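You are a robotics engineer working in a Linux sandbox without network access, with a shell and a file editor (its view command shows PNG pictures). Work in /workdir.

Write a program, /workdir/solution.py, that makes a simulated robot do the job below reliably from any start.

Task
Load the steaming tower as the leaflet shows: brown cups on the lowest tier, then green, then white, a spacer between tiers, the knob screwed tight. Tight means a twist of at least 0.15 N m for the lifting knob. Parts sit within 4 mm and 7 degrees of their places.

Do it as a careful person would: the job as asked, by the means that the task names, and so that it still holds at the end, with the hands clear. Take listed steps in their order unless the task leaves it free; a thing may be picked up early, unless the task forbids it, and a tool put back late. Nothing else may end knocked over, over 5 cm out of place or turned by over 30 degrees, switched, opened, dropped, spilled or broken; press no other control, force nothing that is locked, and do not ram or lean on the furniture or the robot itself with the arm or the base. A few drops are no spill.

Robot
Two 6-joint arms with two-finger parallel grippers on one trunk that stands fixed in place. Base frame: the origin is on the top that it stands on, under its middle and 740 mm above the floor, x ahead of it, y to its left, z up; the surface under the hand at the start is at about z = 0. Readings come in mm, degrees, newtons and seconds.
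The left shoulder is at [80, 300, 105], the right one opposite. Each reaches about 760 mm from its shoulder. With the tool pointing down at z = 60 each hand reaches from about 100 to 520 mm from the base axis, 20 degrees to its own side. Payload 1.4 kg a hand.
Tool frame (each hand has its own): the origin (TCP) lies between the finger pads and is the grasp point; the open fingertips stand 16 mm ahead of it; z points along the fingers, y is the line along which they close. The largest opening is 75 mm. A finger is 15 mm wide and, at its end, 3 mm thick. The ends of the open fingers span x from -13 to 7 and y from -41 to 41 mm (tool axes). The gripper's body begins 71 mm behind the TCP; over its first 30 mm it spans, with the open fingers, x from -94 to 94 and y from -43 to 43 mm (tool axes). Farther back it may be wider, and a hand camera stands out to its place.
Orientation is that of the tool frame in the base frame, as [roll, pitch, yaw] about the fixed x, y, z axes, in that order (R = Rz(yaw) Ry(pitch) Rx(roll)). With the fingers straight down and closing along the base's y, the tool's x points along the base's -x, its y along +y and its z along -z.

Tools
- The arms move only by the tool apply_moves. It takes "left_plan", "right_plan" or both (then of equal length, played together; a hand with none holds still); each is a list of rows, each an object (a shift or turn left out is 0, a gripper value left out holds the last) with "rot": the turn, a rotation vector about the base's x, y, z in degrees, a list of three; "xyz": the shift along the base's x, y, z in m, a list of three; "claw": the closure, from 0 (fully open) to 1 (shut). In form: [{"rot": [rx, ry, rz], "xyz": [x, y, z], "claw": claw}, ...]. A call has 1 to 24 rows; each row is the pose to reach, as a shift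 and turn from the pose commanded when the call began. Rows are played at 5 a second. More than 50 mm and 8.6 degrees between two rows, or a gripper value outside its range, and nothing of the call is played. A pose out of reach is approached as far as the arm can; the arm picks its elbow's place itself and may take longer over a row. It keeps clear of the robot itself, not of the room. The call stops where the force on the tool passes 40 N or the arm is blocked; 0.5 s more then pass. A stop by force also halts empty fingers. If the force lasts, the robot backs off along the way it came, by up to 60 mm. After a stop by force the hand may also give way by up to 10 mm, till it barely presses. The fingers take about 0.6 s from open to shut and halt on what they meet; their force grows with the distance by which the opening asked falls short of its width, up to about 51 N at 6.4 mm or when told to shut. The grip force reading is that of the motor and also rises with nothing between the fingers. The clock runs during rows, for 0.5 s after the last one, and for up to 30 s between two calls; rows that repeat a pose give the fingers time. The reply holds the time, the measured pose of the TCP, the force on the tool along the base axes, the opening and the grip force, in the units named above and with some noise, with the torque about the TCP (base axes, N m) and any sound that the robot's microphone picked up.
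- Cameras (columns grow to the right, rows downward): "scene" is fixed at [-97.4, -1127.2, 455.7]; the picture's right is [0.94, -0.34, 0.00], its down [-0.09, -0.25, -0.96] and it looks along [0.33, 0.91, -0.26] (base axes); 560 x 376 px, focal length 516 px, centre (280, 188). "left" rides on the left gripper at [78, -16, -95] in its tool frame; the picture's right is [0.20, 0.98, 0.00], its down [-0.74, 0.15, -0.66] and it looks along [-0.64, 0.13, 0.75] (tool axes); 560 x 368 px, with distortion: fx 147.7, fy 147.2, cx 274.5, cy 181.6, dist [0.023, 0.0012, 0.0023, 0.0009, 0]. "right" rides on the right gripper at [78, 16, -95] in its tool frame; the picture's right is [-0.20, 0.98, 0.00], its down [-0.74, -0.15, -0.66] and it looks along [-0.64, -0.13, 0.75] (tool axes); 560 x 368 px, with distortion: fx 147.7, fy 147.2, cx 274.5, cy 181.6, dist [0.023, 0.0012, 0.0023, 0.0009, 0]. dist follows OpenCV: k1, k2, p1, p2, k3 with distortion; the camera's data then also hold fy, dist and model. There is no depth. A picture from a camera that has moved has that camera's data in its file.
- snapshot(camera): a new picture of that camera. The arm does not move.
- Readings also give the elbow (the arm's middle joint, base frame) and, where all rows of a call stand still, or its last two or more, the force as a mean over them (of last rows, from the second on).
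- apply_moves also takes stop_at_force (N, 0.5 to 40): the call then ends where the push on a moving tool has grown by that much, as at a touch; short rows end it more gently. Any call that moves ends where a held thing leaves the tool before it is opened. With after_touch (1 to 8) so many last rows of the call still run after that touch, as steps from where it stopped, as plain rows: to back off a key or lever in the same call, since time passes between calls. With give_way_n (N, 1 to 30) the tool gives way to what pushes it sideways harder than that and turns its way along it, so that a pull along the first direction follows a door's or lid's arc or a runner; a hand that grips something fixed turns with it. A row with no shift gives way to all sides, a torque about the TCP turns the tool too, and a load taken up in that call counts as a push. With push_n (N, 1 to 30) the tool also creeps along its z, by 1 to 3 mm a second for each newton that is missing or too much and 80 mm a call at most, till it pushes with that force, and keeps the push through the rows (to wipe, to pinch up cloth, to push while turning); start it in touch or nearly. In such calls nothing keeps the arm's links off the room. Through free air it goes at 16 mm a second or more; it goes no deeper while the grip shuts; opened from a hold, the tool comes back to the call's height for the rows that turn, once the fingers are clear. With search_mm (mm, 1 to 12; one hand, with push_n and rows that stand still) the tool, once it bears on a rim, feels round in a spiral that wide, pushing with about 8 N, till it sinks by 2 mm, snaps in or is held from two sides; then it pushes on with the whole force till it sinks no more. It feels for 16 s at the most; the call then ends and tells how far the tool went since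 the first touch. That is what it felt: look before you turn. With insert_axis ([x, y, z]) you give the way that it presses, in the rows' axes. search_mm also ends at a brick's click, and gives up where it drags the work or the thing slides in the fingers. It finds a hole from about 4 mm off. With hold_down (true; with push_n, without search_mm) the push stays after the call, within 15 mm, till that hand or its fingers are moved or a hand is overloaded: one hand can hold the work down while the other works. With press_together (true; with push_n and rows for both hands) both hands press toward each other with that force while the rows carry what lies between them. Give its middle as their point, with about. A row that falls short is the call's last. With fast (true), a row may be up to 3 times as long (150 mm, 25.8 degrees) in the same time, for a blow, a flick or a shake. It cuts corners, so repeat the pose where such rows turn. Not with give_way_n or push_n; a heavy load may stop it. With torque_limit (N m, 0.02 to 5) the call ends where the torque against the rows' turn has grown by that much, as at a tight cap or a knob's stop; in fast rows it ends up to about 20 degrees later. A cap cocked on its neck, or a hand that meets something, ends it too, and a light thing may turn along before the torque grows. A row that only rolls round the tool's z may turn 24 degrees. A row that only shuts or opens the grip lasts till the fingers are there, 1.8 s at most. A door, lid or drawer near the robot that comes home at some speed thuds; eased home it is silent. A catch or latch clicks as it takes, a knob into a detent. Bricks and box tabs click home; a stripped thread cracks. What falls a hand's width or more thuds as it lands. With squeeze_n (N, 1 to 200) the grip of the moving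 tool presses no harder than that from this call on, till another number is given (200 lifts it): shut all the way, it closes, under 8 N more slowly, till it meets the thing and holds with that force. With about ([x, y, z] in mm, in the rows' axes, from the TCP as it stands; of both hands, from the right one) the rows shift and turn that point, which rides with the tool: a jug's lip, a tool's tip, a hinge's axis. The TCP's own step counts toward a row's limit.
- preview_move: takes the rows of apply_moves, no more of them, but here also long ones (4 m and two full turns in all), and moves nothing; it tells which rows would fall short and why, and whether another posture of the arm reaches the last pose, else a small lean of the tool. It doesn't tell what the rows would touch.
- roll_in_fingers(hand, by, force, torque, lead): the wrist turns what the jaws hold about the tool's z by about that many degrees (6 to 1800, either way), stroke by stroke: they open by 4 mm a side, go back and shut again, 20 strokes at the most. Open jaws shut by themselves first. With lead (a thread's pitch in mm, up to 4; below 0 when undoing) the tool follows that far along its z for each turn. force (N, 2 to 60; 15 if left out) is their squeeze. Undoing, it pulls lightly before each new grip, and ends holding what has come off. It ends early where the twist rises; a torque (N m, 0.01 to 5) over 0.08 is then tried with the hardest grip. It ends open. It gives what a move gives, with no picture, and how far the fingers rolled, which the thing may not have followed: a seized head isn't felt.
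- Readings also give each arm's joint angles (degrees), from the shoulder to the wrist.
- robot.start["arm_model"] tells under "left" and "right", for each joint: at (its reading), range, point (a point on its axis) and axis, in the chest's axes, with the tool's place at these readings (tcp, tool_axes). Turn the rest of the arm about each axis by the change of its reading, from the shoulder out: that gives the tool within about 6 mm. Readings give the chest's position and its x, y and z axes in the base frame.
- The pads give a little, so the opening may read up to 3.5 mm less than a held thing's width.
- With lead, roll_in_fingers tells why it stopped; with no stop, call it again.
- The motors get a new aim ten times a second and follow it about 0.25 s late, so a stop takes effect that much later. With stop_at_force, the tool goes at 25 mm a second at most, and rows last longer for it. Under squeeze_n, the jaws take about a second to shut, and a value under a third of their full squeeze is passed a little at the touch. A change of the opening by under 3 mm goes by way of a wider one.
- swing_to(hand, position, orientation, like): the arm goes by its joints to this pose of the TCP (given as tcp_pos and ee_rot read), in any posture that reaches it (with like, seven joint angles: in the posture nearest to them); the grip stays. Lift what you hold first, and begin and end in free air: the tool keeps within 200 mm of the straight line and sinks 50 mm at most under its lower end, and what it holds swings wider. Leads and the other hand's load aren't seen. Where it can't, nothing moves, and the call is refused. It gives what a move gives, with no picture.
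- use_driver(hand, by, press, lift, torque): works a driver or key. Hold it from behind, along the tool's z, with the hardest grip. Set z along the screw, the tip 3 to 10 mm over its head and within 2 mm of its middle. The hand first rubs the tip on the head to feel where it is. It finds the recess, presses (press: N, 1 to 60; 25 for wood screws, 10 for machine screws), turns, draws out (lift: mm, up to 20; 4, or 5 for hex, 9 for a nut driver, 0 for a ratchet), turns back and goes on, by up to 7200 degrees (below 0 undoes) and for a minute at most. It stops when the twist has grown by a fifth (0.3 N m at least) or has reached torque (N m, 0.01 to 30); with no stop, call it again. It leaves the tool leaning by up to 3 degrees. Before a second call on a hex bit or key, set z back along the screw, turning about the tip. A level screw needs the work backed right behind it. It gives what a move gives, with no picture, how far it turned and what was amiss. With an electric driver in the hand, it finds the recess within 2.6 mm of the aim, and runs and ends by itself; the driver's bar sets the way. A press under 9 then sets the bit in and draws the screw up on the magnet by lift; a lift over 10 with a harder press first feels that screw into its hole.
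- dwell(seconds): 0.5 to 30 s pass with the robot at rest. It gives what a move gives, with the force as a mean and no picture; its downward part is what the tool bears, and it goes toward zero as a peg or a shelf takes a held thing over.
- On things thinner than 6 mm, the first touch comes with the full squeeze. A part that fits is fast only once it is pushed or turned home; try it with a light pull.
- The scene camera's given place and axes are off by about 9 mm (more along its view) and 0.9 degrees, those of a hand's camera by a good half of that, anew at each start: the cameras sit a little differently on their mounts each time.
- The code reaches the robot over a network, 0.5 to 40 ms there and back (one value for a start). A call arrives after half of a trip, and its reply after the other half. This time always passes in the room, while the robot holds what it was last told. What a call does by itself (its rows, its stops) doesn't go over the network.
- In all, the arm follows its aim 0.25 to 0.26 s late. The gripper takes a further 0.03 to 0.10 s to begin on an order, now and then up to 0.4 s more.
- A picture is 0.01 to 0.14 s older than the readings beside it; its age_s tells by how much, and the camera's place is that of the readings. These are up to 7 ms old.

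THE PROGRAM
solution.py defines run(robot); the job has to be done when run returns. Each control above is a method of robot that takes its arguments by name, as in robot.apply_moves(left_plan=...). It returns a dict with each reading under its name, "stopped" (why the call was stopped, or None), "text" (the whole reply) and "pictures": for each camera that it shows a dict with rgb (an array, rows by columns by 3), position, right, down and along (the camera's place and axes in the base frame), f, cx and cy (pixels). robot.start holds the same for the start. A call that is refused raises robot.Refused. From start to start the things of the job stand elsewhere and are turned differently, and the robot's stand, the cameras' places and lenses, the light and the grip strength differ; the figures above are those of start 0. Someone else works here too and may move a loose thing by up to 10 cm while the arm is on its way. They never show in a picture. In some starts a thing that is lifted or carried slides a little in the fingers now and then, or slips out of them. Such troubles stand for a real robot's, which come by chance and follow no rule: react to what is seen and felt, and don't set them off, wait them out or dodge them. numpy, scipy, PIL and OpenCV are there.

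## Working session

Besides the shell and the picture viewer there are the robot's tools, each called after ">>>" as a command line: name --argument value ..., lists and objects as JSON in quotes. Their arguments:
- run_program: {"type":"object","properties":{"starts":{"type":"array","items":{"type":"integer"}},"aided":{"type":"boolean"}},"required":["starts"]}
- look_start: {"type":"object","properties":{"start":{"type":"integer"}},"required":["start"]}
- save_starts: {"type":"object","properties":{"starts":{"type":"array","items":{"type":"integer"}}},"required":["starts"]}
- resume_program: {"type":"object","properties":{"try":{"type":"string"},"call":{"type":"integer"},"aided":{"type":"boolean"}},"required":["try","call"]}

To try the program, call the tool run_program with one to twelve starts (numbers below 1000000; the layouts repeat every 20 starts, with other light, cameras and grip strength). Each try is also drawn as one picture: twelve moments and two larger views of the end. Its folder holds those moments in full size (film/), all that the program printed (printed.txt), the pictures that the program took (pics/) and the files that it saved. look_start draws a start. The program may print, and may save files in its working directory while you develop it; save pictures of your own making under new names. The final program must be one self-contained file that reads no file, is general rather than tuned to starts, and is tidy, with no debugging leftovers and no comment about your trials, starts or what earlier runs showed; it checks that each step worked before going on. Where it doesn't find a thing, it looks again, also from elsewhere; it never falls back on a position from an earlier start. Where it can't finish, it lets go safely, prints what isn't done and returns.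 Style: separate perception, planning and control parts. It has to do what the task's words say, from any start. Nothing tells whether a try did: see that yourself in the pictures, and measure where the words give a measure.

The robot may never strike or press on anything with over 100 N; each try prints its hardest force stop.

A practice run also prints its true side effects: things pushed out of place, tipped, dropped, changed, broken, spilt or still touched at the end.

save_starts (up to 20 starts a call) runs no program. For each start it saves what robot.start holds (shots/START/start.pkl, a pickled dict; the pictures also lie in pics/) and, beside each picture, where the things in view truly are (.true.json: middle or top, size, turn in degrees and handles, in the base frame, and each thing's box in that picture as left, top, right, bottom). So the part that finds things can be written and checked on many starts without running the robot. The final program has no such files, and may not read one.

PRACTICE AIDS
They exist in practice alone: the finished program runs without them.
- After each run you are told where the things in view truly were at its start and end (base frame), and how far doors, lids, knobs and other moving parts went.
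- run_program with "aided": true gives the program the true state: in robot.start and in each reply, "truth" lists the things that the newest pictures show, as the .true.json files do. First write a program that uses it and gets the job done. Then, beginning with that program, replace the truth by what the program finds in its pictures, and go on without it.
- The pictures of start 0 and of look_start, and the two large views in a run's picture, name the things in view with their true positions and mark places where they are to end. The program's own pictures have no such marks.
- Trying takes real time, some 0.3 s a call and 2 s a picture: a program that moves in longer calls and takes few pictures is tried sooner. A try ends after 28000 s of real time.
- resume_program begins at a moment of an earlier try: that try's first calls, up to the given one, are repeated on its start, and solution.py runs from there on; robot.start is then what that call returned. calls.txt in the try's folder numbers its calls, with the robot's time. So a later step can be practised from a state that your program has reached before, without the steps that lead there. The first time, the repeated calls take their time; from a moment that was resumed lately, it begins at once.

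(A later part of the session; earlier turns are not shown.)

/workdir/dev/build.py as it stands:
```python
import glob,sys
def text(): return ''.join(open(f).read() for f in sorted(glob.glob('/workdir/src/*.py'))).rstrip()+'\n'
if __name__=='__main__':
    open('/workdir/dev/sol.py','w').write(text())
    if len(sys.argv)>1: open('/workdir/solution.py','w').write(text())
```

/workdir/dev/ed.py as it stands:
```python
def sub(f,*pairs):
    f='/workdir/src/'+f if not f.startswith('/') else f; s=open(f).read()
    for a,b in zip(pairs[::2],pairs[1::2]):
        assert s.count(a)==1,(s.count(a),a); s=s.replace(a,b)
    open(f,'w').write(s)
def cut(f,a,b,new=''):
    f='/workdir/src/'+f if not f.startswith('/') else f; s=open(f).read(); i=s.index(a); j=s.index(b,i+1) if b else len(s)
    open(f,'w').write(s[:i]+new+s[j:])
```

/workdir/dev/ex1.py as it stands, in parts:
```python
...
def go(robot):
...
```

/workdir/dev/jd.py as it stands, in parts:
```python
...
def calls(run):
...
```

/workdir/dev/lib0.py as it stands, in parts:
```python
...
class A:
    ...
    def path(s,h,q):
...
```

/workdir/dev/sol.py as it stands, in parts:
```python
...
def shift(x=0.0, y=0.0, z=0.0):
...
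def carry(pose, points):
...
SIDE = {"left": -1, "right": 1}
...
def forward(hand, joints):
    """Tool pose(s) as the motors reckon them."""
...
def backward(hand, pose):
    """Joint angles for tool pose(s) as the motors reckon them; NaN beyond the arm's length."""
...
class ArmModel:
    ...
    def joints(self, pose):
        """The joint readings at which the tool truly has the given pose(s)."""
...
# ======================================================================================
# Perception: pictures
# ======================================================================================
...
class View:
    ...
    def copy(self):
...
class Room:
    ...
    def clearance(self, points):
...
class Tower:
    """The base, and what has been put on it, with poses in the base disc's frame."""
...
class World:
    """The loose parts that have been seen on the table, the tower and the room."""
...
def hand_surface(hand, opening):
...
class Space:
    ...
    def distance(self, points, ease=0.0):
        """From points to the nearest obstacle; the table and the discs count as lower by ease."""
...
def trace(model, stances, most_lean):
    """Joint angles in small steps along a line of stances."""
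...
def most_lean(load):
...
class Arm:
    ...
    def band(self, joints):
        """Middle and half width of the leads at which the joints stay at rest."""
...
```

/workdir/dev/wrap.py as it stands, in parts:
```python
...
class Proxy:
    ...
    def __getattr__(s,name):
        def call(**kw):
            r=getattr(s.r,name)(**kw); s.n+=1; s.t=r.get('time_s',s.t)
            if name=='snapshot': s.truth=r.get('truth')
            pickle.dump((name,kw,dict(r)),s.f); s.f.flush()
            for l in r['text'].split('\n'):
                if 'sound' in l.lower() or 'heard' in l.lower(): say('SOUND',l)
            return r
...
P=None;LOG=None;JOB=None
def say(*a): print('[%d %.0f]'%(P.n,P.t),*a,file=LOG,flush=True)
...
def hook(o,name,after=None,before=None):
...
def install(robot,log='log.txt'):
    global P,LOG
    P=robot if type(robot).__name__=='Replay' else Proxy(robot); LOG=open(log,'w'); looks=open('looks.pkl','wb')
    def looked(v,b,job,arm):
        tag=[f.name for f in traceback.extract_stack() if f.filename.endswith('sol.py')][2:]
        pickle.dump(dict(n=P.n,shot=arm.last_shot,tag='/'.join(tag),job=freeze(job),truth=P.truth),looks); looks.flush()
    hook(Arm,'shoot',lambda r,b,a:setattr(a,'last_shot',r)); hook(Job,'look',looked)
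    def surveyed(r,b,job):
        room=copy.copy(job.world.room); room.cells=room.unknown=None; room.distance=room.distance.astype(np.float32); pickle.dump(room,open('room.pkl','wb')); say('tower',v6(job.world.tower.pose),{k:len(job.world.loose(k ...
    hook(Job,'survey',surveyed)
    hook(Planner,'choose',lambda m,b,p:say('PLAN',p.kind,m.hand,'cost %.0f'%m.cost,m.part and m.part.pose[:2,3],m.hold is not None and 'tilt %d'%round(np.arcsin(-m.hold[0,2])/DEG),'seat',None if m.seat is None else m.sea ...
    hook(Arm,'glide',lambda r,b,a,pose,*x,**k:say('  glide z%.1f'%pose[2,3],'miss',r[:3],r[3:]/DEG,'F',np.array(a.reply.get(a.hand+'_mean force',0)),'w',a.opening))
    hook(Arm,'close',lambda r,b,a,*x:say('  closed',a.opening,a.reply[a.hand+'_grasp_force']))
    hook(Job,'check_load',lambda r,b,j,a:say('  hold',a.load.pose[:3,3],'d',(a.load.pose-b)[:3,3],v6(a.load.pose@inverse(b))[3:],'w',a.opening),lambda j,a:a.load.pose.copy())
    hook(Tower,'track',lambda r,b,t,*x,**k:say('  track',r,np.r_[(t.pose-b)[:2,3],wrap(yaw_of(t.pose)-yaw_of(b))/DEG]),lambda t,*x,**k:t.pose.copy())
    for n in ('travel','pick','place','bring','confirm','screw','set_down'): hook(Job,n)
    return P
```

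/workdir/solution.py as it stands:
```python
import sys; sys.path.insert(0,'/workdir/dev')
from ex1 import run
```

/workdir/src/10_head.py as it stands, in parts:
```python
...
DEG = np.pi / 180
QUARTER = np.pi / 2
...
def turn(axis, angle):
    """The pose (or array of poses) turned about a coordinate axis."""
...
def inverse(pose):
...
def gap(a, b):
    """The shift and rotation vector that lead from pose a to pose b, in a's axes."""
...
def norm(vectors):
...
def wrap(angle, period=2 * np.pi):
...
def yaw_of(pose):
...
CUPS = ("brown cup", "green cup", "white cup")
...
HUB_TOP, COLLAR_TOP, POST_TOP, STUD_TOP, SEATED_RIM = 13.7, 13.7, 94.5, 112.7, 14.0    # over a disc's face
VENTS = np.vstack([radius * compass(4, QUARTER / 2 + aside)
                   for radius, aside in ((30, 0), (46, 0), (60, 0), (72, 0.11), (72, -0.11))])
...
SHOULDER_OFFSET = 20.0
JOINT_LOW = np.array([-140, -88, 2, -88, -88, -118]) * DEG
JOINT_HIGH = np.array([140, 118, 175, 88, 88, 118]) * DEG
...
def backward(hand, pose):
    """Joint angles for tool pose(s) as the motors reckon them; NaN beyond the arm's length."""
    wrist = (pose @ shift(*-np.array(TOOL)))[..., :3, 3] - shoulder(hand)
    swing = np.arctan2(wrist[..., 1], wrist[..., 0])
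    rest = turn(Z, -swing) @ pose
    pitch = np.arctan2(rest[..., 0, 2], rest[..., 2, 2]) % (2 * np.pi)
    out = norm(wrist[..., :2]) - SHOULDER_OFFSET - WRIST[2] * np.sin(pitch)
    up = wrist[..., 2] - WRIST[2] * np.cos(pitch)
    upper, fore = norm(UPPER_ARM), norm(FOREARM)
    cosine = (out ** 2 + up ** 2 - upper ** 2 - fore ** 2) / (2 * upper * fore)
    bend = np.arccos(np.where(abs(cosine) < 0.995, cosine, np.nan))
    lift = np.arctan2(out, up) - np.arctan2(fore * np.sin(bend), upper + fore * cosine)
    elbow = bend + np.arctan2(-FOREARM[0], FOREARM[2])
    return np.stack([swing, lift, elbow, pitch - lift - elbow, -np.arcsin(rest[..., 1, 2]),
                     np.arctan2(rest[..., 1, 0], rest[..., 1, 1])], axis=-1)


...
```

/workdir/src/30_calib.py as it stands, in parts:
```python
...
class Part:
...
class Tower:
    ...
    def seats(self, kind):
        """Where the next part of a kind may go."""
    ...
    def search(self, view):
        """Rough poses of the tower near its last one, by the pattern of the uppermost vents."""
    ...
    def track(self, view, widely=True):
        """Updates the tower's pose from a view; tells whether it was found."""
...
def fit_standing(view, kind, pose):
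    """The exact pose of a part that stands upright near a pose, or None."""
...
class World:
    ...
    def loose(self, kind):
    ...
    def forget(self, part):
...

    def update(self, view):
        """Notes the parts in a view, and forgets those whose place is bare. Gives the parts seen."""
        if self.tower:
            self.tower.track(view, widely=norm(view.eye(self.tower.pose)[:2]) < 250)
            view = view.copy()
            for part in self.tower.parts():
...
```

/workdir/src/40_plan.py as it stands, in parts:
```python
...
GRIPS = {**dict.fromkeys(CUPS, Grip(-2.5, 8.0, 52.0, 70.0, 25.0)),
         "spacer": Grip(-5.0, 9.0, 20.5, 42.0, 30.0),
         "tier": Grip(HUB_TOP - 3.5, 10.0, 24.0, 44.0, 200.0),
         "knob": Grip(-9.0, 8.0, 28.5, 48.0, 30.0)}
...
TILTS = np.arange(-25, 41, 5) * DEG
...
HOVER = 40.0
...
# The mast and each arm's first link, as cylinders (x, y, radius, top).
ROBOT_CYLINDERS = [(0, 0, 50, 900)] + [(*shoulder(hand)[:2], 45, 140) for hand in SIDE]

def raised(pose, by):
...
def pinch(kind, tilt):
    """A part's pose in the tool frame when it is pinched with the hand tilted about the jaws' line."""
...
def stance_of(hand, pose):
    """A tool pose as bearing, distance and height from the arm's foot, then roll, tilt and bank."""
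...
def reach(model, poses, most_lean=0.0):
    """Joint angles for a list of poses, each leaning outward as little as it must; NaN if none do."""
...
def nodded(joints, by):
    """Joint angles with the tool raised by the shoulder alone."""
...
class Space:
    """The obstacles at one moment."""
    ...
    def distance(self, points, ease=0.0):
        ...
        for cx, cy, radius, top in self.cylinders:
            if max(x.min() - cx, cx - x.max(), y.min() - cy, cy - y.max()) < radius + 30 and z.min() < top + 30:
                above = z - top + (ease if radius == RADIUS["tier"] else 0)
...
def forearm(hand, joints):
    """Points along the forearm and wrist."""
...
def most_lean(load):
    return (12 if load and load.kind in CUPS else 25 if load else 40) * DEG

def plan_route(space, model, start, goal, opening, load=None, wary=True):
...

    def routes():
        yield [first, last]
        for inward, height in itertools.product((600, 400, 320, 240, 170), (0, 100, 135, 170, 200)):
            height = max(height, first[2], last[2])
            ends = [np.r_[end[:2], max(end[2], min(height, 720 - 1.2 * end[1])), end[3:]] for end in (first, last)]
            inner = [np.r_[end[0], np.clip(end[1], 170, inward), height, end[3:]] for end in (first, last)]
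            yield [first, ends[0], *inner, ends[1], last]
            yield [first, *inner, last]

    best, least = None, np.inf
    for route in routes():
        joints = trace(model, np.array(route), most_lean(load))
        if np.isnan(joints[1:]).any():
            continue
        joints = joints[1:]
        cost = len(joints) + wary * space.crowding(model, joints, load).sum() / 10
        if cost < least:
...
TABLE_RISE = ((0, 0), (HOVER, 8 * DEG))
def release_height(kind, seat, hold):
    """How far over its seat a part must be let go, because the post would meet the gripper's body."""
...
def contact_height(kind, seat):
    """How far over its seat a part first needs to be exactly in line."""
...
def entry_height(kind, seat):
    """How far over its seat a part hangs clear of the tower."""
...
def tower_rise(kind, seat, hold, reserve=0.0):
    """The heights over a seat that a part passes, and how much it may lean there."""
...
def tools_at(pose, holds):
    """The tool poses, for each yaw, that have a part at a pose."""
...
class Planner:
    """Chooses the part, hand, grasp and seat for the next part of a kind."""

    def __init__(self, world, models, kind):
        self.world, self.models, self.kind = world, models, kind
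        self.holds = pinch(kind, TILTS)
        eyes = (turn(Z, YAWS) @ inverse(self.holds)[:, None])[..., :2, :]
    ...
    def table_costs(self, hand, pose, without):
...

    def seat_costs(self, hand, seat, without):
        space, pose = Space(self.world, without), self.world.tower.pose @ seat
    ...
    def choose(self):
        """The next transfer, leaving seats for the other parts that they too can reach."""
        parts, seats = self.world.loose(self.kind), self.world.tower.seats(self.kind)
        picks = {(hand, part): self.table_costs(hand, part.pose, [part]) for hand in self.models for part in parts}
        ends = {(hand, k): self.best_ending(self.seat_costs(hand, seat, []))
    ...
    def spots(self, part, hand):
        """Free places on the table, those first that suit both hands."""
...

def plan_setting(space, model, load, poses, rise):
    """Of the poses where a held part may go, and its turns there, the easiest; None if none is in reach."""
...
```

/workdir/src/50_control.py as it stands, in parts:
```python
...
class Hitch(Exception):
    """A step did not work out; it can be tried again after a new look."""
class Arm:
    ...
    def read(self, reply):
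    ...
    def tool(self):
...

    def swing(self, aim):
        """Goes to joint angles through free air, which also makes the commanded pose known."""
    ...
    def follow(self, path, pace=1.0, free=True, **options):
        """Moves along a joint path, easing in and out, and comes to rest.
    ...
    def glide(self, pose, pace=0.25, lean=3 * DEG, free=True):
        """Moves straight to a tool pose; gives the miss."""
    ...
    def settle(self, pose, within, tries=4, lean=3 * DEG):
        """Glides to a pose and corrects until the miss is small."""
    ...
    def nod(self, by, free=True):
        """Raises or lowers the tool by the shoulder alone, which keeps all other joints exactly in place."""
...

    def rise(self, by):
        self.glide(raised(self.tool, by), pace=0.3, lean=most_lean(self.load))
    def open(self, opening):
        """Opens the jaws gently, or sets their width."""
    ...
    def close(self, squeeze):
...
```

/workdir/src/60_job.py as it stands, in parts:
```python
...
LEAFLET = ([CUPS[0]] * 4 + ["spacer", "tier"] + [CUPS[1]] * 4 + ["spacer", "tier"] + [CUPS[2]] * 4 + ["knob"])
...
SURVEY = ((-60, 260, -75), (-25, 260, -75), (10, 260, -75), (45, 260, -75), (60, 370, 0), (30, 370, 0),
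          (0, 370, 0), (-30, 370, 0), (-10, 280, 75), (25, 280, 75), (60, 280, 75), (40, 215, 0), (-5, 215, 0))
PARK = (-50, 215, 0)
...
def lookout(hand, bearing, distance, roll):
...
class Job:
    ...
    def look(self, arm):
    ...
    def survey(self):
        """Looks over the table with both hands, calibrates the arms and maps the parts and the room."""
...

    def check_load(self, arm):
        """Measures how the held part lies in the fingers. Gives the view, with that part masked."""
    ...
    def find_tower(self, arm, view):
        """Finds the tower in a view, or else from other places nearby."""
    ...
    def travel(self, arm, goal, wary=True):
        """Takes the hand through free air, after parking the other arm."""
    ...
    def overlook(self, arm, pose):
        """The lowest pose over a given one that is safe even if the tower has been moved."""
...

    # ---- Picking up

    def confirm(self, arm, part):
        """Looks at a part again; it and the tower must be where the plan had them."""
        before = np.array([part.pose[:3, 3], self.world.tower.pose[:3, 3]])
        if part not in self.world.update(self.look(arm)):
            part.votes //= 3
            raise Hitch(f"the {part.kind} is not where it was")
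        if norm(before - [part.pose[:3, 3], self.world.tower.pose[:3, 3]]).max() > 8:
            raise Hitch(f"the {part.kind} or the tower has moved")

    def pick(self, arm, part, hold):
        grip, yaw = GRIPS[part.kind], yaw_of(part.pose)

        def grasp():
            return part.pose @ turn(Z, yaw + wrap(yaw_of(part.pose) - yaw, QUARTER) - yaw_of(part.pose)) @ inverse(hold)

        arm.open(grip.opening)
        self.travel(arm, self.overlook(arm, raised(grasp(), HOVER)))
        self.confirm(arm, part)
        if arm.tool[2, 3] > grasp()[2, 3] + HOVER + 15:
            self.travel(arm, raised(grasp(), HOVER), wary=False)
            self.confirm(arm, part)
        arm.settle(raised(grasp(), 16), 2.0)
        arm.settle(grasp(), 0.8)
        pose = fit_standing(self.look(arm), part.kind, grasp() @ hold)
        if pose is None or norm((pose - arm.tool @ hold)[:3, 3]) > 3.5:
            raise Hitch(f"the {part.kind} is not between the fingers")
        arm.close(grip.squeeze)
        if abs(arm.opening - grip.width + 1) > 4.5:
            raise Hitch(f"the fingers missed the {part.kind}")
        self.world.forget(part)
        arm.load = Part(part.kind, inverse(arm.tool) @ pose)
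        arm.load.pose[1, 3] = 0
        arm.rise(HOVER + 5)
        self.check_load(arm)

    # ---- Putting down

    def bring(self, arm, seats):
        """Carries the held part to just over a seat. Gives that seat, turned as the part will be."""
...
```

```bash
cd /workdir/dev; python - <<'E'
from ed import *
sub('40_plan.py','''def plan_setting(space''','''def plan_stroke(space, model, knob, hold):
    """The longest clockwise run of tool poses through which a grasp can turn the knob."""
    middle = -stance_of(model.hand, knob @ inverse(hold))[3]
    tools = knob @ turn(Z, middle + np.arange(110, -111, -5) * DEG) @ inverse(hold)
    free = np.all([space.spare(model, reach(model, raised(tools, by)), GRIPS["knob"].opening) > -3
                   for by in (2, -3)], axis=0)
    runs = ndimage.label(free)[0]
    return tools[free & (runs == np.bincount(runs, free).argmax())]


def plan_twisting_grasp(space, model, knob):
    """The grasp that allows long strokes with little tilt."""
    tilt = max(TILTS, key=lambda tilt: 5 * DEG * len(plan_stroke(space, model, knob, pinch("knob", tilt))) - 2 * abs(tilt))
    return pinch("knob", tilt)


def plan_setting(space''')
sub('50_control.py','''    def rise(self, by):''','''    def feel_down(self):
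        """Presses down lightly and feels round until the held part sinks."""
        self.read(self.robot.apply_moves(**{f"{self.hand}_plan": [{}] * 2}, push_n=6, search_mm=4,
                                         insert_axis=[0, 0, -1]))
        self.swing(self.joints)

    def wind(self, tools, pace, torque):
        """Turns the tool through poses; tells whether a torque stopped it."""
        try:
            self.follow(reach(self.model, tools, 3 * DEG), pace, free=False, torque_limit=torque)
        except Hitch:
            self.swing(self.joints)
            return True
        return False

    def rise(self, by):''')
cut('60_job.py','    # ---- Picking up',None,'''    # ---- Picking up

    def confirm(self, arm, part):
        """Looks at a part again; it and the tower must be where the plan had them."""
        before = np.array([part.pose[:3, 3], self.world.tower.pose[:3, 3]])
        if part not in self.world.update(self.look(arm)):
            self.world.doubt(part)
            raise Hitch(f"the {part.kind} is not where it was")
        if norm(before - [part.pose[:3, 3], self.world.tower.pose[:3, 3]]).max() > 8:
            raise Hitch(f"the {part.kind} or the tower has moved")

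    def check_room(self, arm, pose, without=()):
        spare = Space(self.world, without).spare(arm.model, reach(arm.model, pose[None], 8 * DEG), arm.opening, arm.load)
        if spare[0] < -3:
            raise Hitch("something is in the way")

    def pick(self, arm, part, hold):
        grip, yaw = GRIPS[part.kind], yaw_of(part.pose)

        def grasp():
            return part.pose @ turn(Z, yaw + wrap(yaw_of(part.pose) - yaw, QUARTER) - yaw_of(part.pose)) @ inverse(hold)

        arm.open(grip.opening)
        self.travel(arm, self.overlook(arm, raised(grasp(), HOVER)))
        self.confirm(arm, part)
        if arm.tool[2, 3] > grasp()[2, 3] + HOVER + 15:
            self.travel(arm, raised(grasp(), HOVER), wary=False)
            self.confirm(arm, part)
        self.check_room(arm, grasp(), [part])
        arm.settle(raised(grasp(), 16), 2.0)
        arm.settle(grasp(), 0.8)
        pose = fit_standing(self.look(arm), part.kind, grasp() @ hold)
        if pose is None or norm((pose - arm.tool @ hold)[:3, 3]) > 3.5:
            raise Hitch(f"the {part.kind} is not between the fingers")
        arm.close(grip.squeeze)
        if abs(arm.opening - grip.width + 1) > 4.5:
            raise Hitch(f"the fingers missed the {part.kind}")
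        self.world.forget(part)
        arm.load = Part(part.kind, inverse(arm.tool) @ pose)
        arm.load.pose[1, 3] = 0
        arm.rise(HOVER + 5)
        self.check_load(arm)

    # ---- Putting down

    def set_down(self, arm, spots):
        """Stands the held part on one of some places on the table."""
        load = arm.load
        choice = plan_setting(Space(self.world), arm.model, load, spots, TABLE_RISE)
        if choice is None:
            raise Hitch("no free place is in reach")
        spot = spots[choice[0]] @ turn(Z, choice[1])
        self.travel(arm, self.overlook(arm, arm.holding_at(raised(spot, HOVER))))
        self.world.update(self.check_load(arm))
        self.check_room(arm, arm.holding_at(raised(spot, 8)))
        self.travel(arm, arm.holding_at(raised(spot, HOVER)), wary=False)
        arm.settle(arm.holding_at(raised(spot, 6)), 2.0)
        arm.glide(arm.holding_at(raised(spot, -1)), free=False)
        self.world.candidates.append(Part(load.kind, spot, votes=3))
        arm.open(GRIPS[load.kind].width + 12)
        arm.rise(HOVER)
        self.world.update(self.look(arm))

    def over(self, arm, seat, height):
        """The tool pose that has the held part at a height over a seat."""
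        return arm.holding_at(raised(self.world.tower.pose @ seat, height))

    def bring(self, arm, seats):
        """Carries the held part to just over a seat. Gives that seat, turned as the part will be."""
        tower, load = self.world.tower, arm.load
        for _ in range(4):
            planned = tower.pose
            choice = plan_setting(Space(self.world), arm.model, load, [planned @ seat for seat in seats],
                                  tower_rise(load.kind, seats[0], load.pose))
            if choice is None:
                raise Hitch("the seat is out of reach with this grasp")
            seat = seats[choice[0]] @ turn(Z, choice[1])
            entry = entry_height(load.kind, seat)
            self.travel(arm, self.overlook(arm, self.over(arm, seat, entry + 8)))
            self.find_tower(arm, self.check_load(arm))
            if norm(((tower.pose - planned) @ seat)[:3, 3]) < 8:
                if norm(arm.miss(self.over(arm, seat, entry))[:2]) > 12:
                    self.travel(arm, self.over(arm, seat, entry + 10), wary=False)
                arm.settle(self.over(arm, seat, entry), 2.0, lean=10 * DEG)
                tower.track(self.check_load(arm), widely=False)
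                return seat
        raise Hitch("the tower keeps moving")

    def thread(self, arm, seat):
        """Lowers the held part until the post, or the stud, is felt to have entered it."""
        contact, entry = contact_height(arm.load.kind, seat), entry_height(arm.load.kind, seat)
        for _ in range(4):
            goal = self.over(arm, seat, contact)
            hover = nodded(reach(arm.model, goal[None], 5 * DEG)[0], entry - contact)
            if np.isnan(hover).any():
                break
            arm.settle(arm.model.tool(hover), 1.0, lean=5 * DEG)
            arm.nod(-9 - arm.miss(goal)[2], free=False)
            if arm.miss(goal)[2] > -3.5:
                arm.nod(-8, free=False)
            if arm.miss(goal)[2] > -3.5:
                arm.feel_down()
            self.world.tower.track(self.check_load(arm), widely=False)
            miss = arm.miss(self.over(arm, seat, contact))
            if miss[2] < -3.5 and norm(miss[:2]) < 5:
                return
            arm.rise(entry - contact - miss[2])
            self.world.tower.track(self.check_load(arm))
        raise Hitch(f"the {arm.load.kind} does not go on")

    def lower(self, arm, seat):
        """Takes the held part down to its seat, or as near as the hand can go."""
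        kind = arm.load.kind
        lowest = release_height(kind, seat, arm.load.pose)
        if kind in CUPS:
            arm.settle(self.over(arm, seat, 8), 1.0)
        for _ in range(3):
            arm.glide(self.over(arm, seat, lowest), free=False)
            self.world.tower.track(self.check_load(arm), widely=False)
            miss = arm.miss(self.over(arm, seat, lowest))
            if norm(miss[:2]) < 3 and miss[2] < 3 and norm(miss[3:5]) < 3 * DEG:
                return
        raise Hitch(f"the {kind} does not reach its seat")

    def place(self, arm, seats):
        kind, seat = arm.load.kind, self.bring(arm, seats)
        if kind not in CUPS:
            self.thread(arm, seat)
        if kind == "knob":
            return self.screw(arm, seat)
        self.lower(arm, seat)
        away = self.over(arm, seat, entry_height(kind, seat) - 10 * (kind not in CUPS))
        arm.open(GRIPS[kind].width + 12)
        self.world.tower.stack.append(Part(kind, seat))
        arm.glide(away, pace=0.4, lean=15 * DEG)
        self.world.update(self.look(arm))

    def screw(self, arm, seat):
        """Turns the knob stroke by stroke until it resists twice running."""
        tower, grip, hold = self.world.tower, GRIPS["knob"], arm.load.pose
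        space = Space(self.world)
        tower.stack.append(Part("knob", seat))
        turned, resisted = 0.0, 0
        for stroke in range(60):
            knob = raised(tower.pose @ seat, max(THREAD_LENGTH - PITCH * turned / (2 * np.pi), 2))
            if stroke == 1:
                hold = plan_twisting_grasp(space, arm.model, knob)
            tools = plan_stroke(space, arm.model, knob, hold)
            here = norm(gap(arm.tool, tools)[:, 3:]).argmin()
            if stroke:
                start = max(here - 8, 0) if resisted else 0
                arm.follow(reach(arm.model, tools[start:here + 1][::-1], 3 * DEG))
                arm.settle(tools[start], 1.2)
                arm.close(grip.squeeze)
                if abs(arm.opening - grip.width) > 3:
                    raise Hitch("the knob is not on the stud")
                here = start
            before = yaw_of(tower.pose), yaw_of(arm.tool)
            stopped = arm.wind(raised(tools[here:here + 8 if resisted else None], -5), 0.2 if resisted else 1.0, TIGHT)
            turned += (before[1] - yaw_of(arm.tool) + 0.2) % (2 * np.pi) - 0.2
            arm.open(grip.opening)
            tower.track(self.look(arm))
            resisted = resisted + 1 if stopped or wrap(yaw_of(tower.pose) - before[0]) < -8 * DEG else 0
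            if resisted == 2:
                arm.rise(25)
                return
        raise Hitch("the knob does not get tight")

    # ---- The whole job

    def recover(self, arm, move):
        """Gets the hand free after a hitch, putting back what it holds."""
        if not arm.aim_known:
            arm.swing(arm.joints)
        if arm.load and arm.opening < GRIPS[arm.load.kind].width - 9:
            arm.load = None
        if not arm.load:
            arm.open(GRIPS[move.part.kind].opening)
        near_tower = norm((arm.tool - self.world.tower.pose)[:2, 3]) < 100
        arm.rise(max((170 if near_tower else 80) - arm.tool[2, 3], 0))
        if arm.load:
            self.set_down(arm, [move.part.pose])
        self.world.update(self.look(arm))

    def add(self, kind):
        """Puts one more part of a kind on the tower; tells whether that worked."""
        missing = self.world.missing(kind)
        for _ in range(6):
            move = Planner(self.world, self.models, kind).choose()
            if not np.isfinite(move.cost):
                self.search(kind)
                continue
            arm = self.arms[move.hand]
            try:
                self.pick(arm, move.part, move.hold)
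                if move.seat is None:
                    self.set_down(arm, [move.spot])
                else:
                    self.place(arm, sorted(self.world.tower.seats(kind), key=lambda seat: abs(seat - move.seat).sum()))
            except Hitch as hitch:
                print(f"{kind}: {hitch}")
                self.recover(arm, move)
            if self.world.missing(kind) < missing:
                return True
        return False


def run(robot):
    job = Job(robot)
    job.survey()
    for kind in LEAFLET:
        if not job.add(kind):
            print("Not done:", kind)
            break
    job.travel(job.active, lookout(job.active.hand, *PARK))
''')
sub('60_job.py','''    def check_load(self, arm):''','''    def search(self, kind):
        """Looks over the table again until every part of a kind that is still wanted has been seen."""
        seen = set()
        for arm in sorted(self.arms.values(), key=lambda arm: arm is not self.active):
            for stance in SURVEY:
                self.travel(arm, lookout(arm.hand, *stance))
                seen.update(self.world.update(self.look(arm)))
                if sum(part in seen and part.votes > 1 for part in self.world.loose(kind)) == self.world.missing(kind):
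                    return

    def check_load(self, arm):''')
sub('50_control.py','''    def swing(self, aim):''','''    def holding_at(self, pose):
        """The tool pose that has the held part at a pose."""
        return pose @ inverse(self.load.pose)

    def swing(self, aim):''')
sub('30_calib.py','''    def update(self, view):''','''    def doubt(self, part):
        part.votes //= 3
        if not part.votes:
            self.forget(part)

    def update(self, view):''')
sub('10_head.py','''VENTS = np''','''THREAD_LENGTH, PITCH = 6.3, 1.5
TIGHT = 0.25    # N m
VENTS = np''')
sub('/workdir/dev/wrap.py',"""    for n in ('travel','pick','place','bring','confirm','screw','set_down'): hook(Job,n)""",
"""    for n in ('travel','pick','bring','confirm','screw','set_down','thread','lower'): hook(Job,n)
    def tr(p,r=100): return [(x['name'][:6],*np.round(np.subtract(x['centre'],[p[0],p[1],0]),1).tolist(),x['yaw'],x.get('tilt')) for x in P.truth or [] if norm(np.subtract(x['centre'][:2],p[:2]))<r]
    def placed(r,b,j,a,*x):
        p=j.world.tower.pose@j.world.tower.stack[-1].pose; say('PLACED',j.world.tower.stack[-1].kind,tr(p[:3,3],20))
    hook(Job,'place',placed)
    hook(Job,'search',None,lambda j,k:say('SEARCH',k)); hook(Job,'recover',None,lambda *x:say('RECOVER'))
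    F=lambda a:np.array(a.reply.get(a.hand+'_mean force',a.reply[a.hand+'_wrist_force']))
    hook(Arm,'nod',lambda r,b,a,by,**k:say('  nod %.1f moved'%by,(a.tool-b)[:3,3],'F',F(a)),lambda a,*x,**k:a.tool)
    hook(Arm,'feel_down',lambda r,b,a:say('  FEEL moved',(a.tool-b)[:3,3]),lambda a,*x,**k:a.tool)
    hook(Arm,'wind',lambda r,b,a,t,*x:say('  wind',r,'of',5*len(t)-5,'did %.0f'%((yaw_of(b)-yaw_of(a.tool))/DEG%360),'z %.1f'%a.tool[2,3],'F',F(a),'T',a.reply[a.hand+'_torque'][2],'lag6 %.1f'%((a.aim-a.joints)[5]/DEG),[t for t in tr(a.tool[:3,3],20) if t[0] in('tower ','liftin')]),lambda a,*x,**k:a.tool)""",
"""                if 'sound' in""","""                if r.get('stopped') and l.startswith('time'): say('STOPPED',r['stopped'],[(k,r[k]) for k in r if k.endswith(('torque','width'))])
                if 'sound' in""")
E
python build.py; cp devsol.py ../solution.py; python -c "import sol"; cat t10.py; python - <<'E'
import pickle
f=open('/workdir/runs/012_start44/calls.pkl','rb'); C=[]
while 1:
    try: C.append(pickle.load(f))
    except Exception: break
print(C[85][2]['text'])
print({x['name'] for c in C for x in c[2].get('truth') or []})
E
```

```text
from dv import *
import time,sys
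W=pickle.load(open('t9.pkl','rb'))
for run,(w,M) in list(W.items())[int(sys.argv[1]):int(sys.argv[2])]:
    s=run[-2:]; t0=time.time()
    for kind in [CUPS[0]]*4+['spacer','tier']+[CUPS[1]]*4+['spacer','tier']+[CUPS[2]]*4+['knob']:
        for k in range(3):
            m=Planner(w,M,kind).choose()
            if not np.isfinite(m.cost): s+=' FAIL'+kind; m.part=w.loose(kind)[0]; m.seat=w.tower.seats(kind)[0]; break
            s+=' %s%s%d:%d'%(kind[0].upper(),m.hand[0],round(np.arcsin(-m.hold[0,2])/DEG),m.cost)
            if m.spot is None: break
            s+='*'; m.part.pose=m.spot
        w.forget(m.part); w.tower.stack.append(Part(kind,m.seat))
    print(s,'%.0fs'%(time.time()-t0),flush=True)
time_s: 136.2
left_tcp_pos: [197.8, 466.6, 186.9]
left_ee_rot: [-179.9, 3.9, -129.6]
left_wrist_force: [-0.6, 0.2, 0.2]
left_mean force: [0.03, -0.4, -0.6]
left_torque: [0.0, 0.05, 0.05]
left_width: 74.8
left_grasp_force: 0.1
left_joint angles: [-50.5, -4.5, 0.0, 94.2, 86.4, 89.9, -0.1]
left_elbow: [58.4, 299.5, 366.8]
right_tcp_pos: [332.9, -53.8, 153.8]
right_ee_rot: [179.5, 25.3, 151.7]
right_wrist_force: [0.1, -2.2, 1.1]
right_mean force: [-1.24, -2.24, 0.07]
right_torque: [-0.16, 0.17, 0.06]
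right_width: 28.5
right_grasp_force: 26.4
right_joint angles: [46.7, 17.2, 0.0, 77.7, 77.6, 114.2, 73.2]
right_elbow: [129.2, -229.9, 357.4]
right joints allow a turn about the tool's z of: [40.0, -200.0]
chest position: [-0.0, -0.1, 105.1]
chest axes: [[1.0, 0.0, 0.0], [0.0, 1.0, 0.0], [0.0, 0.0, 1.0]]
{'tower base', 'cup tier', 'shrimp cake cup', 'pandan cake cup', 'bean cake cup', 'tier spacer'}
```

```bash
cd /workdir/dev; cat > dry.py <<'E'
"""Dry run: planning + control code with a kinematic fake robot and stubbed perception."""
import sys,pickle,time,traceback,sol
from sol import *
np.set_printoptions(precision=1,suppress=True,linewidth=220)
class Fake:
    class Refused(Exception): pass
    def __init__(s):
        s.q={h:backward(h,lookout(h,*PARK)@turn(Y,-0.05)) for h in SIDE}; s.cmd={h:forward(h,s.q[h]) for h in SIDE}; s.w={h:75. for h in SIDE}; s.t=0; s.n=0; s.turned=0
        s.start=s.reply(); s.start['pictures']={h:dict(f=147.7,cx=274.5,cy=181.6) for h in SIDE}
    def reply(s,stop=None):
        r=dict(stopped=stop,text='',time_s=s.t); s.n+=1
        for h in SIDE:
            T=forward(h,s.q[h]); r[h+'_tcp_pos']=T[:3,3]; r[h+'_ee_rot']=Rotation.from_matrix(T[:3,:3]).as_euler('xyz',degrees=True); r[h+'_width']=s.w[h]; r[h+'_torque']=[0,0,0.4*bool(stop)]
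        return r
    def swing_to(s,hand,position,orientation):
        T=shift(*position); T[:3,:3]=Rotation.from_euler('xyz',orientation,degrees=True).as_matrix(); s.go(hand,T); s.t+=1; return s.reply()
    def go(s,h,T):
        s.cmd[h]=T; aim=backward(h,T); a=s.job.arms[h]; m,half=a.band(aim); m=m-a.bias; half=half-a.drag; s.q[h]=np.clip(s.q[h],aim-m-half,aim-m+half)
    def apply_moves(s,left_plan=None,right_plan=None,**o):
        h='left' if left_plan else 'right'; rows=left_plan or right_plan; T0=s.cmd[h]; assert len(rows)<=24
        for r in rows:
            T=T0.copy(); T[:3,3]+=np.array(r.get('xyz',[0,0,0]))*1000; T[:3,:3]=Rotation.from_rotvec(r.get('rot',[0,0,0]),degrees=True).as_matrix()@T0[:3,:3]
            g=gap(s.cmd[h],T); assert norm(g[:3])<50 and norm(g[3:])<8.6*DEG; s.go(h,T); s.t+=.2
            if 'claw' in r: s.w[h]=75*(1-r['claw']) or GRIPS[s.kind].width-.5
            if 'torque_limit' in o:
                s.turned+=norm(g[3:])
                if s.turned>4.2*2*np.pi: return s.reply('the torque')
        s.t+=.5; return s.reply()
class V:
    def __getattr__(s,n): return lambda *a,**k:None
Job.look=lambda s,a:V(); World.update=lambda s,v:list(s.candidates); Tower.track=lambda *a,**k:20
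sol.fit_standing=sol.fit_held=lambda v,k,p,*a:p
Tower.inspect=lambda s,v,p:p.pose
sol.measure_hold=lambda v,l,t,*a:l.pose
W=pickle.load(open(sys.argv[3] if len(sys.argv)>3 else 't9.pkl','rb'))
for name,(w,M) in list(W.items())[int(sys.argv[1]):int(sys.argv[2])]:
    R=Fake(); t0=time.time()
    def survey(job):
        R.job=job; job.world=w; job.models=M
        for h in SIDE: job.arms[h].model=M[h]
    add=getattr(Job,'add0',Job.add); Job.add0=add; Job.survey=survey
    def add2(job,kind): R.kind=kind; R.t0=R.t; return add(job,kind)
    Job.add=add2
    try: run(R)
    except Exception: traceback.print_exc(limit=-4)
    print(name,len(w.tower.stack),'sim %.0f knob %.0f calls %d cpu %.0f'%(R.t,R.t-R.t0,R.n,time.time()-t0),flush=True)
E
(timeout 560 python dry.py 0 5 > /tmp/d0.txt 2>&1 &) ; timeout 560 python dry.py 5 10; sleep 5; cat /tmp/d0.txt
```

```text
green cup: no clear way was found
green cup: no clear way was found
green cup: no clear way was found
green cup: no clear way was found
green cup: no clear way was found
green cup: no clear way was found
Not done: green cup
006_start28 9 sim 353 knob 106 calls 204 cpu 30
006_start31 17 sim 625 knob 192 calls 303 cpu 24
white cup: no clear way was found
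white cup: no clear way was found
white cup: no clear way was found
white cup: no clear way was found
white cup: no clear way was found
white cup: no clear way was found
Not done: white cup
006_start34 15 sim 584 knob 113 calls 313 cpu 37
white cup: no clear way was found
white cup: no clear way was found
white cup: no clear way was found
white cup: no clear way was found
white cup: no clear way was found
white cup: no clear way was found
Not done: white cup
006_start36 15 sim 524 knob 140 calls 288 cpu 27
green cup: no clear way was found
green cup: no clear way was found
green cup: no clear way was found
green cup: no clear way was found
green cup: no clear way was found
green cup: no clear way was found
Not done: green cup
006_start38 9 sim 342 knob 109 calls 200 cpu 26
green cup: no clear way was found
green cup: no clear way was found
green cup: no clear way was found
green cup: no clear way was found
green cup: no clear way was found
green cup: no clear way was found
Not done: green cup
006_start20 9 sim 357 knob 107 calls 206 cpu 20
006_start22 17 sim 591 knob 169 calls 276 cpu 20
green cup: no clear way was found
green cup: no clear way was found
green cup: no clear way was found
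green cup: no clear way was found
green cup: no clear way was found
green cup: no clear way was found
Not done: green cup
006_start24 9 sim 337 knob 111 calls 197 cpu 26
brown cup: no clear way was found
green cup: no clear way was found
green cup: no clear way was found
green cup: no clear way was found
green cup: no clear way was found
green cup: no clear way was found
green cup: no clear way was found
Not done: green cup
006_start26 9 sim 380 knob 123 calls 207 cpu 27
numpy/linalg/_linalg.py:2431: RuntimeWarning: invalid value encountered in det
  r = _umath_linalg.det(a, signature=signature)
Traceback (most recent call last):
  File "/workdir/dev/dry.py", line 13, in reply
    T=forward(h,s.q[h]); r[h+'_tcp_pos']=T[:3,3]; r[h+'_ee_rot']=Rotation.from_matrix(T[:3,:3]).as_euler('xyz',degrees=True); r[h+'_width']=s.w[h]; r[h+'_torque']=[0,0,0.4*bool(stop)]
                                                                 ~~~~~~~~~~~~~~~~~~~~^^^^^^^^^^
  File "scipy/spatial/transform/_rotation.pyx", line 1159, in scipy.spatial.transform._rotation.Rotation.from_matrix
numpy.linalg.LinAlgError: SVD did not converge
006_start27 5 sim 137 knob 13 calls 73 cpu 7
```

```bash
cd /workdir/dev; cat > /tmp/dbg.py <<'E'
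import sys; sys.path.insert(0,'/workdir/dev')
import sol
from sol import *
pr=sol.plan_route; N=[0]
def p2(space,model,start,goal,opening,load=None,wary=True):
    r=pr(space,model,start,goal,opening,load,wary)
    if r is None and N[0]!=id(space.room):
        N[0]=id(space.room)
        S=[stance_of(model.hand,p) for p in (start,goal)]
        print(model.hand,load and load.kind,opening,[s/[DEG,1,1,DEG,DEG,DEG] for s in S],'post',space.post)
        J=trace(model,np.array(S),most_lean(load)); print(space.spare(model,J,opening,load))
    return r
sol.plan_route=p2
exec(open('dry.py').read())
E
timeout 500 python /tmp/dbg.py 0 8 2>&1 | grep -v "no clear" | head -70
```

```text
right green cup 51.5 [array([   6.6,  522.9,   76.5, -119.1,  -10.5,   -0. ]), array([ 66.5, 437.4, 191.8,  91.6, -10.4,  -0.3])] post [235.3  51.  132. ]
[42.9 45.  47.1 47.3 39.7 33.3 27.6 22.  17.6 16.  16.4 18.9 22.  24.2 -inf -inf -inf -inf -inf -inf -inf -inf -inf -inf -inf -inf -inf -inf -inf -inf -inf -inf -inf -inf -inf -inf -inf -inf -inf -inf -inf -inf -inf
 -inf -inf -inf -inf -inf -inf -inf -inf -inf -inf -inf 32.4 34.9]
Not done: green cup
006_start20 9 sim 357 knob 107 calls 206 cpu 20
006_start22 17 sim 591 knob 169 calls 276 cpu 22
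right green cup 51.5 [array([  -5.9,  530.3,   76.3, -121.6,  -20. ,    0.1]), array([ 47.5, 404.2, 191.7,  91.7, -20. ,   0.1])] post [331.5 -53.  132. ]
[43.  45.3 47.6 49.5 46.9 39.4 31.9 24.1 18.  -inf -inf -inf -inf -inf -inf -inf -inf -inf -inf -inf -inf -inf -inf -inf -inf -inf -inf -inf -inf -inf -inf -inf -inf -inf -inf -inf -inf -inf -inf -inf -inf -inf -inf
 -inf -inf -inf -inf -inf -inf 32.  34.9]
Not done: green cup
006_start24 9 sim 337 knob 111 calls 197 cpu 24
right None 70.0 [array([ 80.2, 451.5,  70.8, 105.2,  -0.5,   0. ]), array([  26.6,  491.4,   71.6, -116.6,   -5. ,    0. ])] post [185.6 143.2 132. ]
[-9.3 -4.7  0.5  6.3 -2.1 -2.6 -2.1 -2.3 -3.6 -4.6 -4.2 -6.6 -9.4 -7.9 -4.5  6.2 16.6 27.3 27.  26.7 26.3 25.9 25.4 24.9 24.4 23.9 23.4 23.1 22.6 22.3 22.1 21.8 21.8 21.8 21.9 22.  22.3 22.4 22.8 23.  23.6 24.6 25.2
 25.9 25.4 25.8 25.8 25.8]
Not done: green cup
006_start26 9 sim 380 knob 123 calls 207 cpu 28
numpy/linalg/_linalg.py:2431: RuntimeWarning: invalid value encountered in det
  r = _umath_linalg.det(a, signature=signature)
Traceback (most recent call last):
  File "<string>", line 13, in reply
  File "scipy/spatial/transform/_rotation.pyx", line 1159, in scipy.spatial.transform._rotation.Rotation.from_matrix
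numpy.linalg.LinAlgError: SVD did not converge
006_start27 5 sim 137 knob 13 calls 73 cpu 6
right green cup 51.5 [array([  33.4,  528.8,   76.3, -123.6,  -20.2,   -0.1]), array([ 68.7, 477.8, 191.2, 118.9, -20.4,   0.3])] post [285.3 145.5 132. ]
[30.4 33.  29.4 24.8 26.9 29.  31.2 -inf -inf -inf -inf -inf -inf -inf -inf -inf -inf -inf -inf -inf -inf -inf -inf -inf -inf -inf -inf -inf -inf -inf -inf -inf -inf -inf -inf -inf -inf -inf -inf -inf 18.1 22.1 24.6
 30.5]
Not done: green cup
006_start28 9 sim 353 knob 106 calls 204 cpu 29
006_start31 17 sim 625 knob 192 calls 303 cpu 23
right white cup 51.5 [array([  33.1,  512.6,   76.2, -115.6,  -10.2,    0. ]), array([ 47.9, 464.9, 184.8, 117.8, -10.1,  -0.5])] post [322.2  44.2 132. ]
[39.5 32.1 28.2 25.9 25.6 23.2 21.8 24.6 -inf -inf -inf -inf -inf -inf -inf -inf -inf -inf -inf -inf -inf -inf -inf -inf -inf -inf -inf -inf -inf -inf -inf -inf -inf -inf -inf -inf 27.3 30.  30.1 26.8 27.3 29.9]
Not done: white cup
006_start34 15 sim 584 knob 113 calls 313 cpu 36
```

```bash
cd /workdir/dev; python - <<'E'
from ed import *
sub('10_head.py','[-140, -88, 2, -88, -88, -118]','[-140, -88, 28, -88, -88, -118]',
'np.arccos(np.where(abs(cosine) < 0.995, cosine, np.nan))','np.arccos(np.clip(cosine, -1, 1))',
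"as the motors reckon them; NaN beyond the arm's length.","as the motors reckon them, regardless of the joints' limits.")
cut('40_plan.py','    def routes():','    best, least = None, np.inf\n    for route','''    def routes():
        yield [first, last]
        for inward, low in itertools.product((600, 400, 320, 240, 170), (0, 100, 135, 170, 200)):
            high = max(low, first[2], last[2])
            ends = [np.r_[end[:2], max(end[2], min(high, 720 - 1.2 * end[1])), end[3:]] for end in (first, last)]
            inner = [np.r_[end[0], np.clip(end[1], 170, inward), high, end[3:]] for end in (first, last)]
            if low in (0, high):
                yield [first, ends[0], *inner, ends[1], last]
                yield [first, *inner, last]
            else:
                # Some turns of the hand are within the wrist's range only low down.
                turns = [[np.r_[place[:2], low, end[3:]] for end in (first, last)] for place in inner]
                yield [first, *turns[0], inner[1], last]
                yield [first, inner[0], *turns[1], last]

''')
sub('60_job.py','''        arm.open(grip.opening)
        self.travel(arm, self.overlook(arm, raised(grasp(), HOVER)))
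''','''        self.travel(arm, self.overlook(arm, raised(grasp(), HOVER)))
        arm.open(grip.opening)
''')
E
python build.py; (timeout 560 python /tmp/dbg.py 0 5 > /tmp/d0.txt 2>&1 &) ; timeout 560 python /tmp/dbg.py 5 10; sleep 15; cat /tmp/d0.txt
```

```text
right green cup 51.5 [array([  33.4,  528.8,   76.3, -123.6,  -20.2,   -0.1]), array([ 68.7, 477.8, 191.2, 118.9, -20.4,   0.3])] post [285.3 145.5 132. ]
[30.4 33.  29.4 24.8 26.8 28.9 -inf -inf -inf -inf -inf -inf -inf -inf -inf -inf -inf -inf -inf -inf -inf -inf -inf -inf -inf -inf -inf -inf -inf -inf -inf -inf -inf -inf -inf -inf -inf -inf -inf -inf 18.1 22.1 24.6
 30.5]
green cup: no clear way was found
green cup: no clear way was found
green cup: no clear way was found
green cup: no clear way was found
green cup: no clear way was found
green cup: no clear way was found
Not done: green cup
006_start28 9 sim 353 knob 106 calls 204 cpu 32
006_start31 17 sim 624 knob 192 calls 302 cpu 24
006_start34 17 sim 710 knob 199 calls 331 cpu 28
006_start36 17 sim 586 knob 172 calls 281 cpu 22
006_start38 17 sim 594 knob 178 calls 282 cpu 23
006_start20 17 sim 635 knob 179 calls 288 cpu 27
006_start22 17 sim 594 knob 169 calls 278 cpu 22
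006_start24 17 sim 608 knob 191 calls 295 cpu 23
right None 64.0 [array([ 80.2, 451.5,  70.8, 105.2,  -0.5,   0. ]), array([  26.6,  491.4,   71.6, -116.6,   -5. ,    0. ])] post [185.6 143.2 132. ]
[-9.3 -4.7  0.5  6.3 -2.1 -2.6 -2.1 -2.3 -3.6 -4.6 -4.2 -8.6 -8.9 -7.5 -0.5 11.3 20.7 27.2 27.  26.7 26.3 25.9 25.5 25.1 24.6 24.1 23.7 23.3 22.9 22.7 22.4 22.4 22.3 22.4 22.4 22.6 22.8 22.9 23.3 23.5 24.  24.9 25.5
 25.3 25.6 25.9 25.9 25.9]
brown cup: no clear way was found
green cup: no clear way was found
green cup: no clear way was found
green cup: no clear way was found
green cup: no clear way was found
green cup: no clear way was found
green cup: no clear way was found
Not done: green cup
006_start26 9 sim 380 knob 123 calls 207 cpu 30
006_start27 17 sim 557 knob 171 calls 269 cpu 19
```

```bash
cd /workdir/dev; cat > /tmp/dbg2.py <<'E'
import sys; sys.path.insert(0,'/workdir/dev')
import sol
from sol import *
pr=sol.plan_route; tr=sol.trace; N=[0]
def p2(space,model,start,goal,opening,load=None,wary=True):
    r=pr(space,model,start,goal,opening,load,wary)
    if r is None:
        if not load:
            local=hand_surface(model.hand,64); P=carry(start,local); d=space.distance(P)-2-0.035*norm(local); k=d.argmin(); print(local[k],P[k],d[k],space.room.clearance(P[k:k+1]))
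            return r
        def t2(m,st,ml):
            J=tr(m,st,ml); s=space.spare(m,J,opening,load); print(st[1:-1,1:3].ravel().round(),''.join('#' if x==-np.inf else 'x' if x<5 else '.' for x in s)); return J
        sol.trace=t2; pr(space,model,start,goal,opening,load,wary); sys.exit()
    return r
sol.plan_route=p2
exec(open('dry.py').read())
E
timeout 500 python /tmp/dbg2.py 3 4 2>&1 | cut -c1-220 | sed -n '1,3p;22,44p'
```

```text
[ -5. -32.  16.] [128.7 176.4  54.7] 18.144014984998293 [53.8]
brown cup: no clear way was found
[] ...............#############..........
[530.  84. 400. 200. 170. 200. 167. 200.] .....................################################.
[400. 200. 170. 200.] ....................###############################.
[530.  84. 320. 142. 170. 142. 167. 142.] ......................................############.......
[320. 142. 170. 142.] .....................................############......
[320. 100. 320. 100. 170. 142.] .........................................####.............x............
[320. 142. 170. 100. 170. 100.] ............................x...xxxxxxxxxxxxxxxxxxxxxxxxxxxxxxxxxxxxxx.....
[320. 135. 320. 135. 170. 142.] ...................................#################...................
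[320. 142. 170. 135. 170. 135.] ..................................xxx.xxxxxxx...........xx###..........
[530.  84. 320. 170. 170. 170. 167. 170.] .................................#########################.
[320. 170. 170. 170.] ................................########################.
[530.  84. 320. 200. 170. 200. 167. 200.] .............................################################.
[320. 200. 170. 200.] ............................###############################.
[530.  84. 240. 142. 170. 142. 167. 142.] ...............................................###########.......
[240. 142. 170. 142.] ..............................................###########......
[240. 100. 240. 100. 170. 142.] ......................xxxxxxxxxxxxxxxxxxxxxxxxxxxxxxxxxxxxxxxxxx.......
[240. 142. 170. 100. 170. 100.] .................................xxxxxxxxxxxxxxxxxxxxxxxxxxxxxxxxxxxxx.....
[240. 135. 240. 135. 170. 142.] ...............................................#########...............
[240. 142. 170. 135. 170. 135.] ...................................xx.xxxxxxx...........xx###..........
[530.  84. 240. 170. 170. 170. 167. 170.] ........................................##########################.
[240. 170. 170. 170.] .......................................#########################.
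[530.  84. 240. 200. 170. 200. 167. 200.] ....................................#################################.
[240. 200. 170. 200.] ...................................################################.
[530.  84. 170. 142. 170. 142. 167. 142.] ........................x............................#############......
```

```bash
cd /workdir/dev; python - <<'E'
from ed import *
sub('40_plan.py','''                yield [first, *turns[0], inner[1], last]
                yield [first, inner[0], *turns[1], last]
''','''                yield [first, *turns[0], np.r_[inner[0][:3], last[3:]], inner[1], last]
                yield [first, inner[0], np.r_[inner[1][:3], first[3:]], *turns[1], last]
''','(12 if load and load.kind in CUPS','(15 if load and load.kind in CUPS',
'''    def __init__(self, world, models, kind):
        self.world, self.models, self.kind = world, models, kind
''','''    def __init__(self, world, models, kind, failed=()):
        self.world, self.models, self.kind, self.failed = world, models, kind, failed
''',
'''    def seat_costs(self''','''    def pick_costs(self, hand, part):
        """As table_costs, shunning grasps like those of the transfers that failed."""
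        costs = self.table_costs(hand, part.pose, [part])
        for move in self.failed:
            unlike = gap(move.part.pose @ inverse(move.hold), tools_at(part.pose, self.holds).reshape(-1, 4, 4))
            costs += 25 * (move.hand == hand) * np.exp(-norm(unlike / np.repeat([30, 0.4], 3)) ** 2).reshape(costs.shape)
        return costs

    def seat_costs(self''',
"self.table_costs(hand, part.pose, [part]) for hand in self.models for part in parts}","self.pick_costs(hand, part) for hand in self.models for part in parts}")
sub('60_job.py','''        missing = self.world.missing(kind)
''','''        missing, failed = self.world.missing(kind), []
''','Planner(self.world, self.models, kind).choose()','Planner(self.world, self.models, kind, failed).choose()',
'''                self.recover(arm, move)''','''                failed.append(copy.deepcopy(move))
                self.recover(arm, move)''')
sub('/tmp/dbg2.py',"            return r\n        def","            F=forearm(model.hand,model.joints(start[None]))[0]; print(np.c_[F,space.distance(F),space.room.clearance(F)]); return r\n        def")
E
python build.py; timeout 500 python /tmp/dbg2.py 3 4 2>&1 | cut -c1-220 | head -20;  timeout 500 python dry.py 5 6
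```

```text
[ -5. -32.  16.] [128.7 176.4  54.7] 18.144014984998293 [53.8]
[[ 79.8 -61.  358.7  50.4 219.8]
 [ 83.1 -21.  349.9  35.7 213.7]
 [ 86.4  18.9 341.1  38.5 208.5]
 [ 89.7  58.8 332.3  57.3 209.3]
 [ 93.   98.7 323.5  85.6 217.9]
 [ 96.3 138.6 314.7 118.8 225.2]
 [ 96.4 138.9 240.7 119.1 161.4]
 [100.1 183.7 240.9 142.  142. ]]
brown cup: no clear way was found
006_start26 17 sim 620 knob 168 calls 283 cpu 26
green cup: no clear way was found
006_start28 17 sim 631 knob 173 calls 297 cpu 31
```

```bash
cd /workdir/dev; python - <<'E'
from ed import *
sub('40_plan.py','[(0, 0, 50, 900)]','[(0, 0, 50, 140), (0, 0, 30, 900)]','< radius + 30 and z.min() < top + 30','< radius + 55 and z.min() < top + 55')
E
python build.py; (timeout 560 python dry.py 0 5 > /tmp/d0.txt 2>&1 &) ; timeout 560 python dry.py 5 10; sleep 15; cat /tmp/d0.txt
```

```text
green cup: no clear way was found
006_start28 17 sim 631 knob 173 calls 297 cpu 33
006_start31 17 sim 624 knob 192 calls 303 cpu 26
006_start34 17 sim 710 knob 199 calls 330 cpu 35
006_start36 17 sim 584 knob 172 calls 281 cpu 28
006_start38 17 sim 595 knob 178 calls 282 cpu 27
006_start20 17 sim 636 knob 179 calls 288 cpu 28
006_start22 17 sim 594 knob 169 calls 278 cpu 22
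006_start24 17 sim 604 knob 190 calls 293 cpu 28
green cup: no clear way was found
green cup: no clear way was found
006_start26 17 sim 663 knob 168 calls 311 cpu 40
006_start27 17 sim 556 knob 171 calls 269 cpu 23
```

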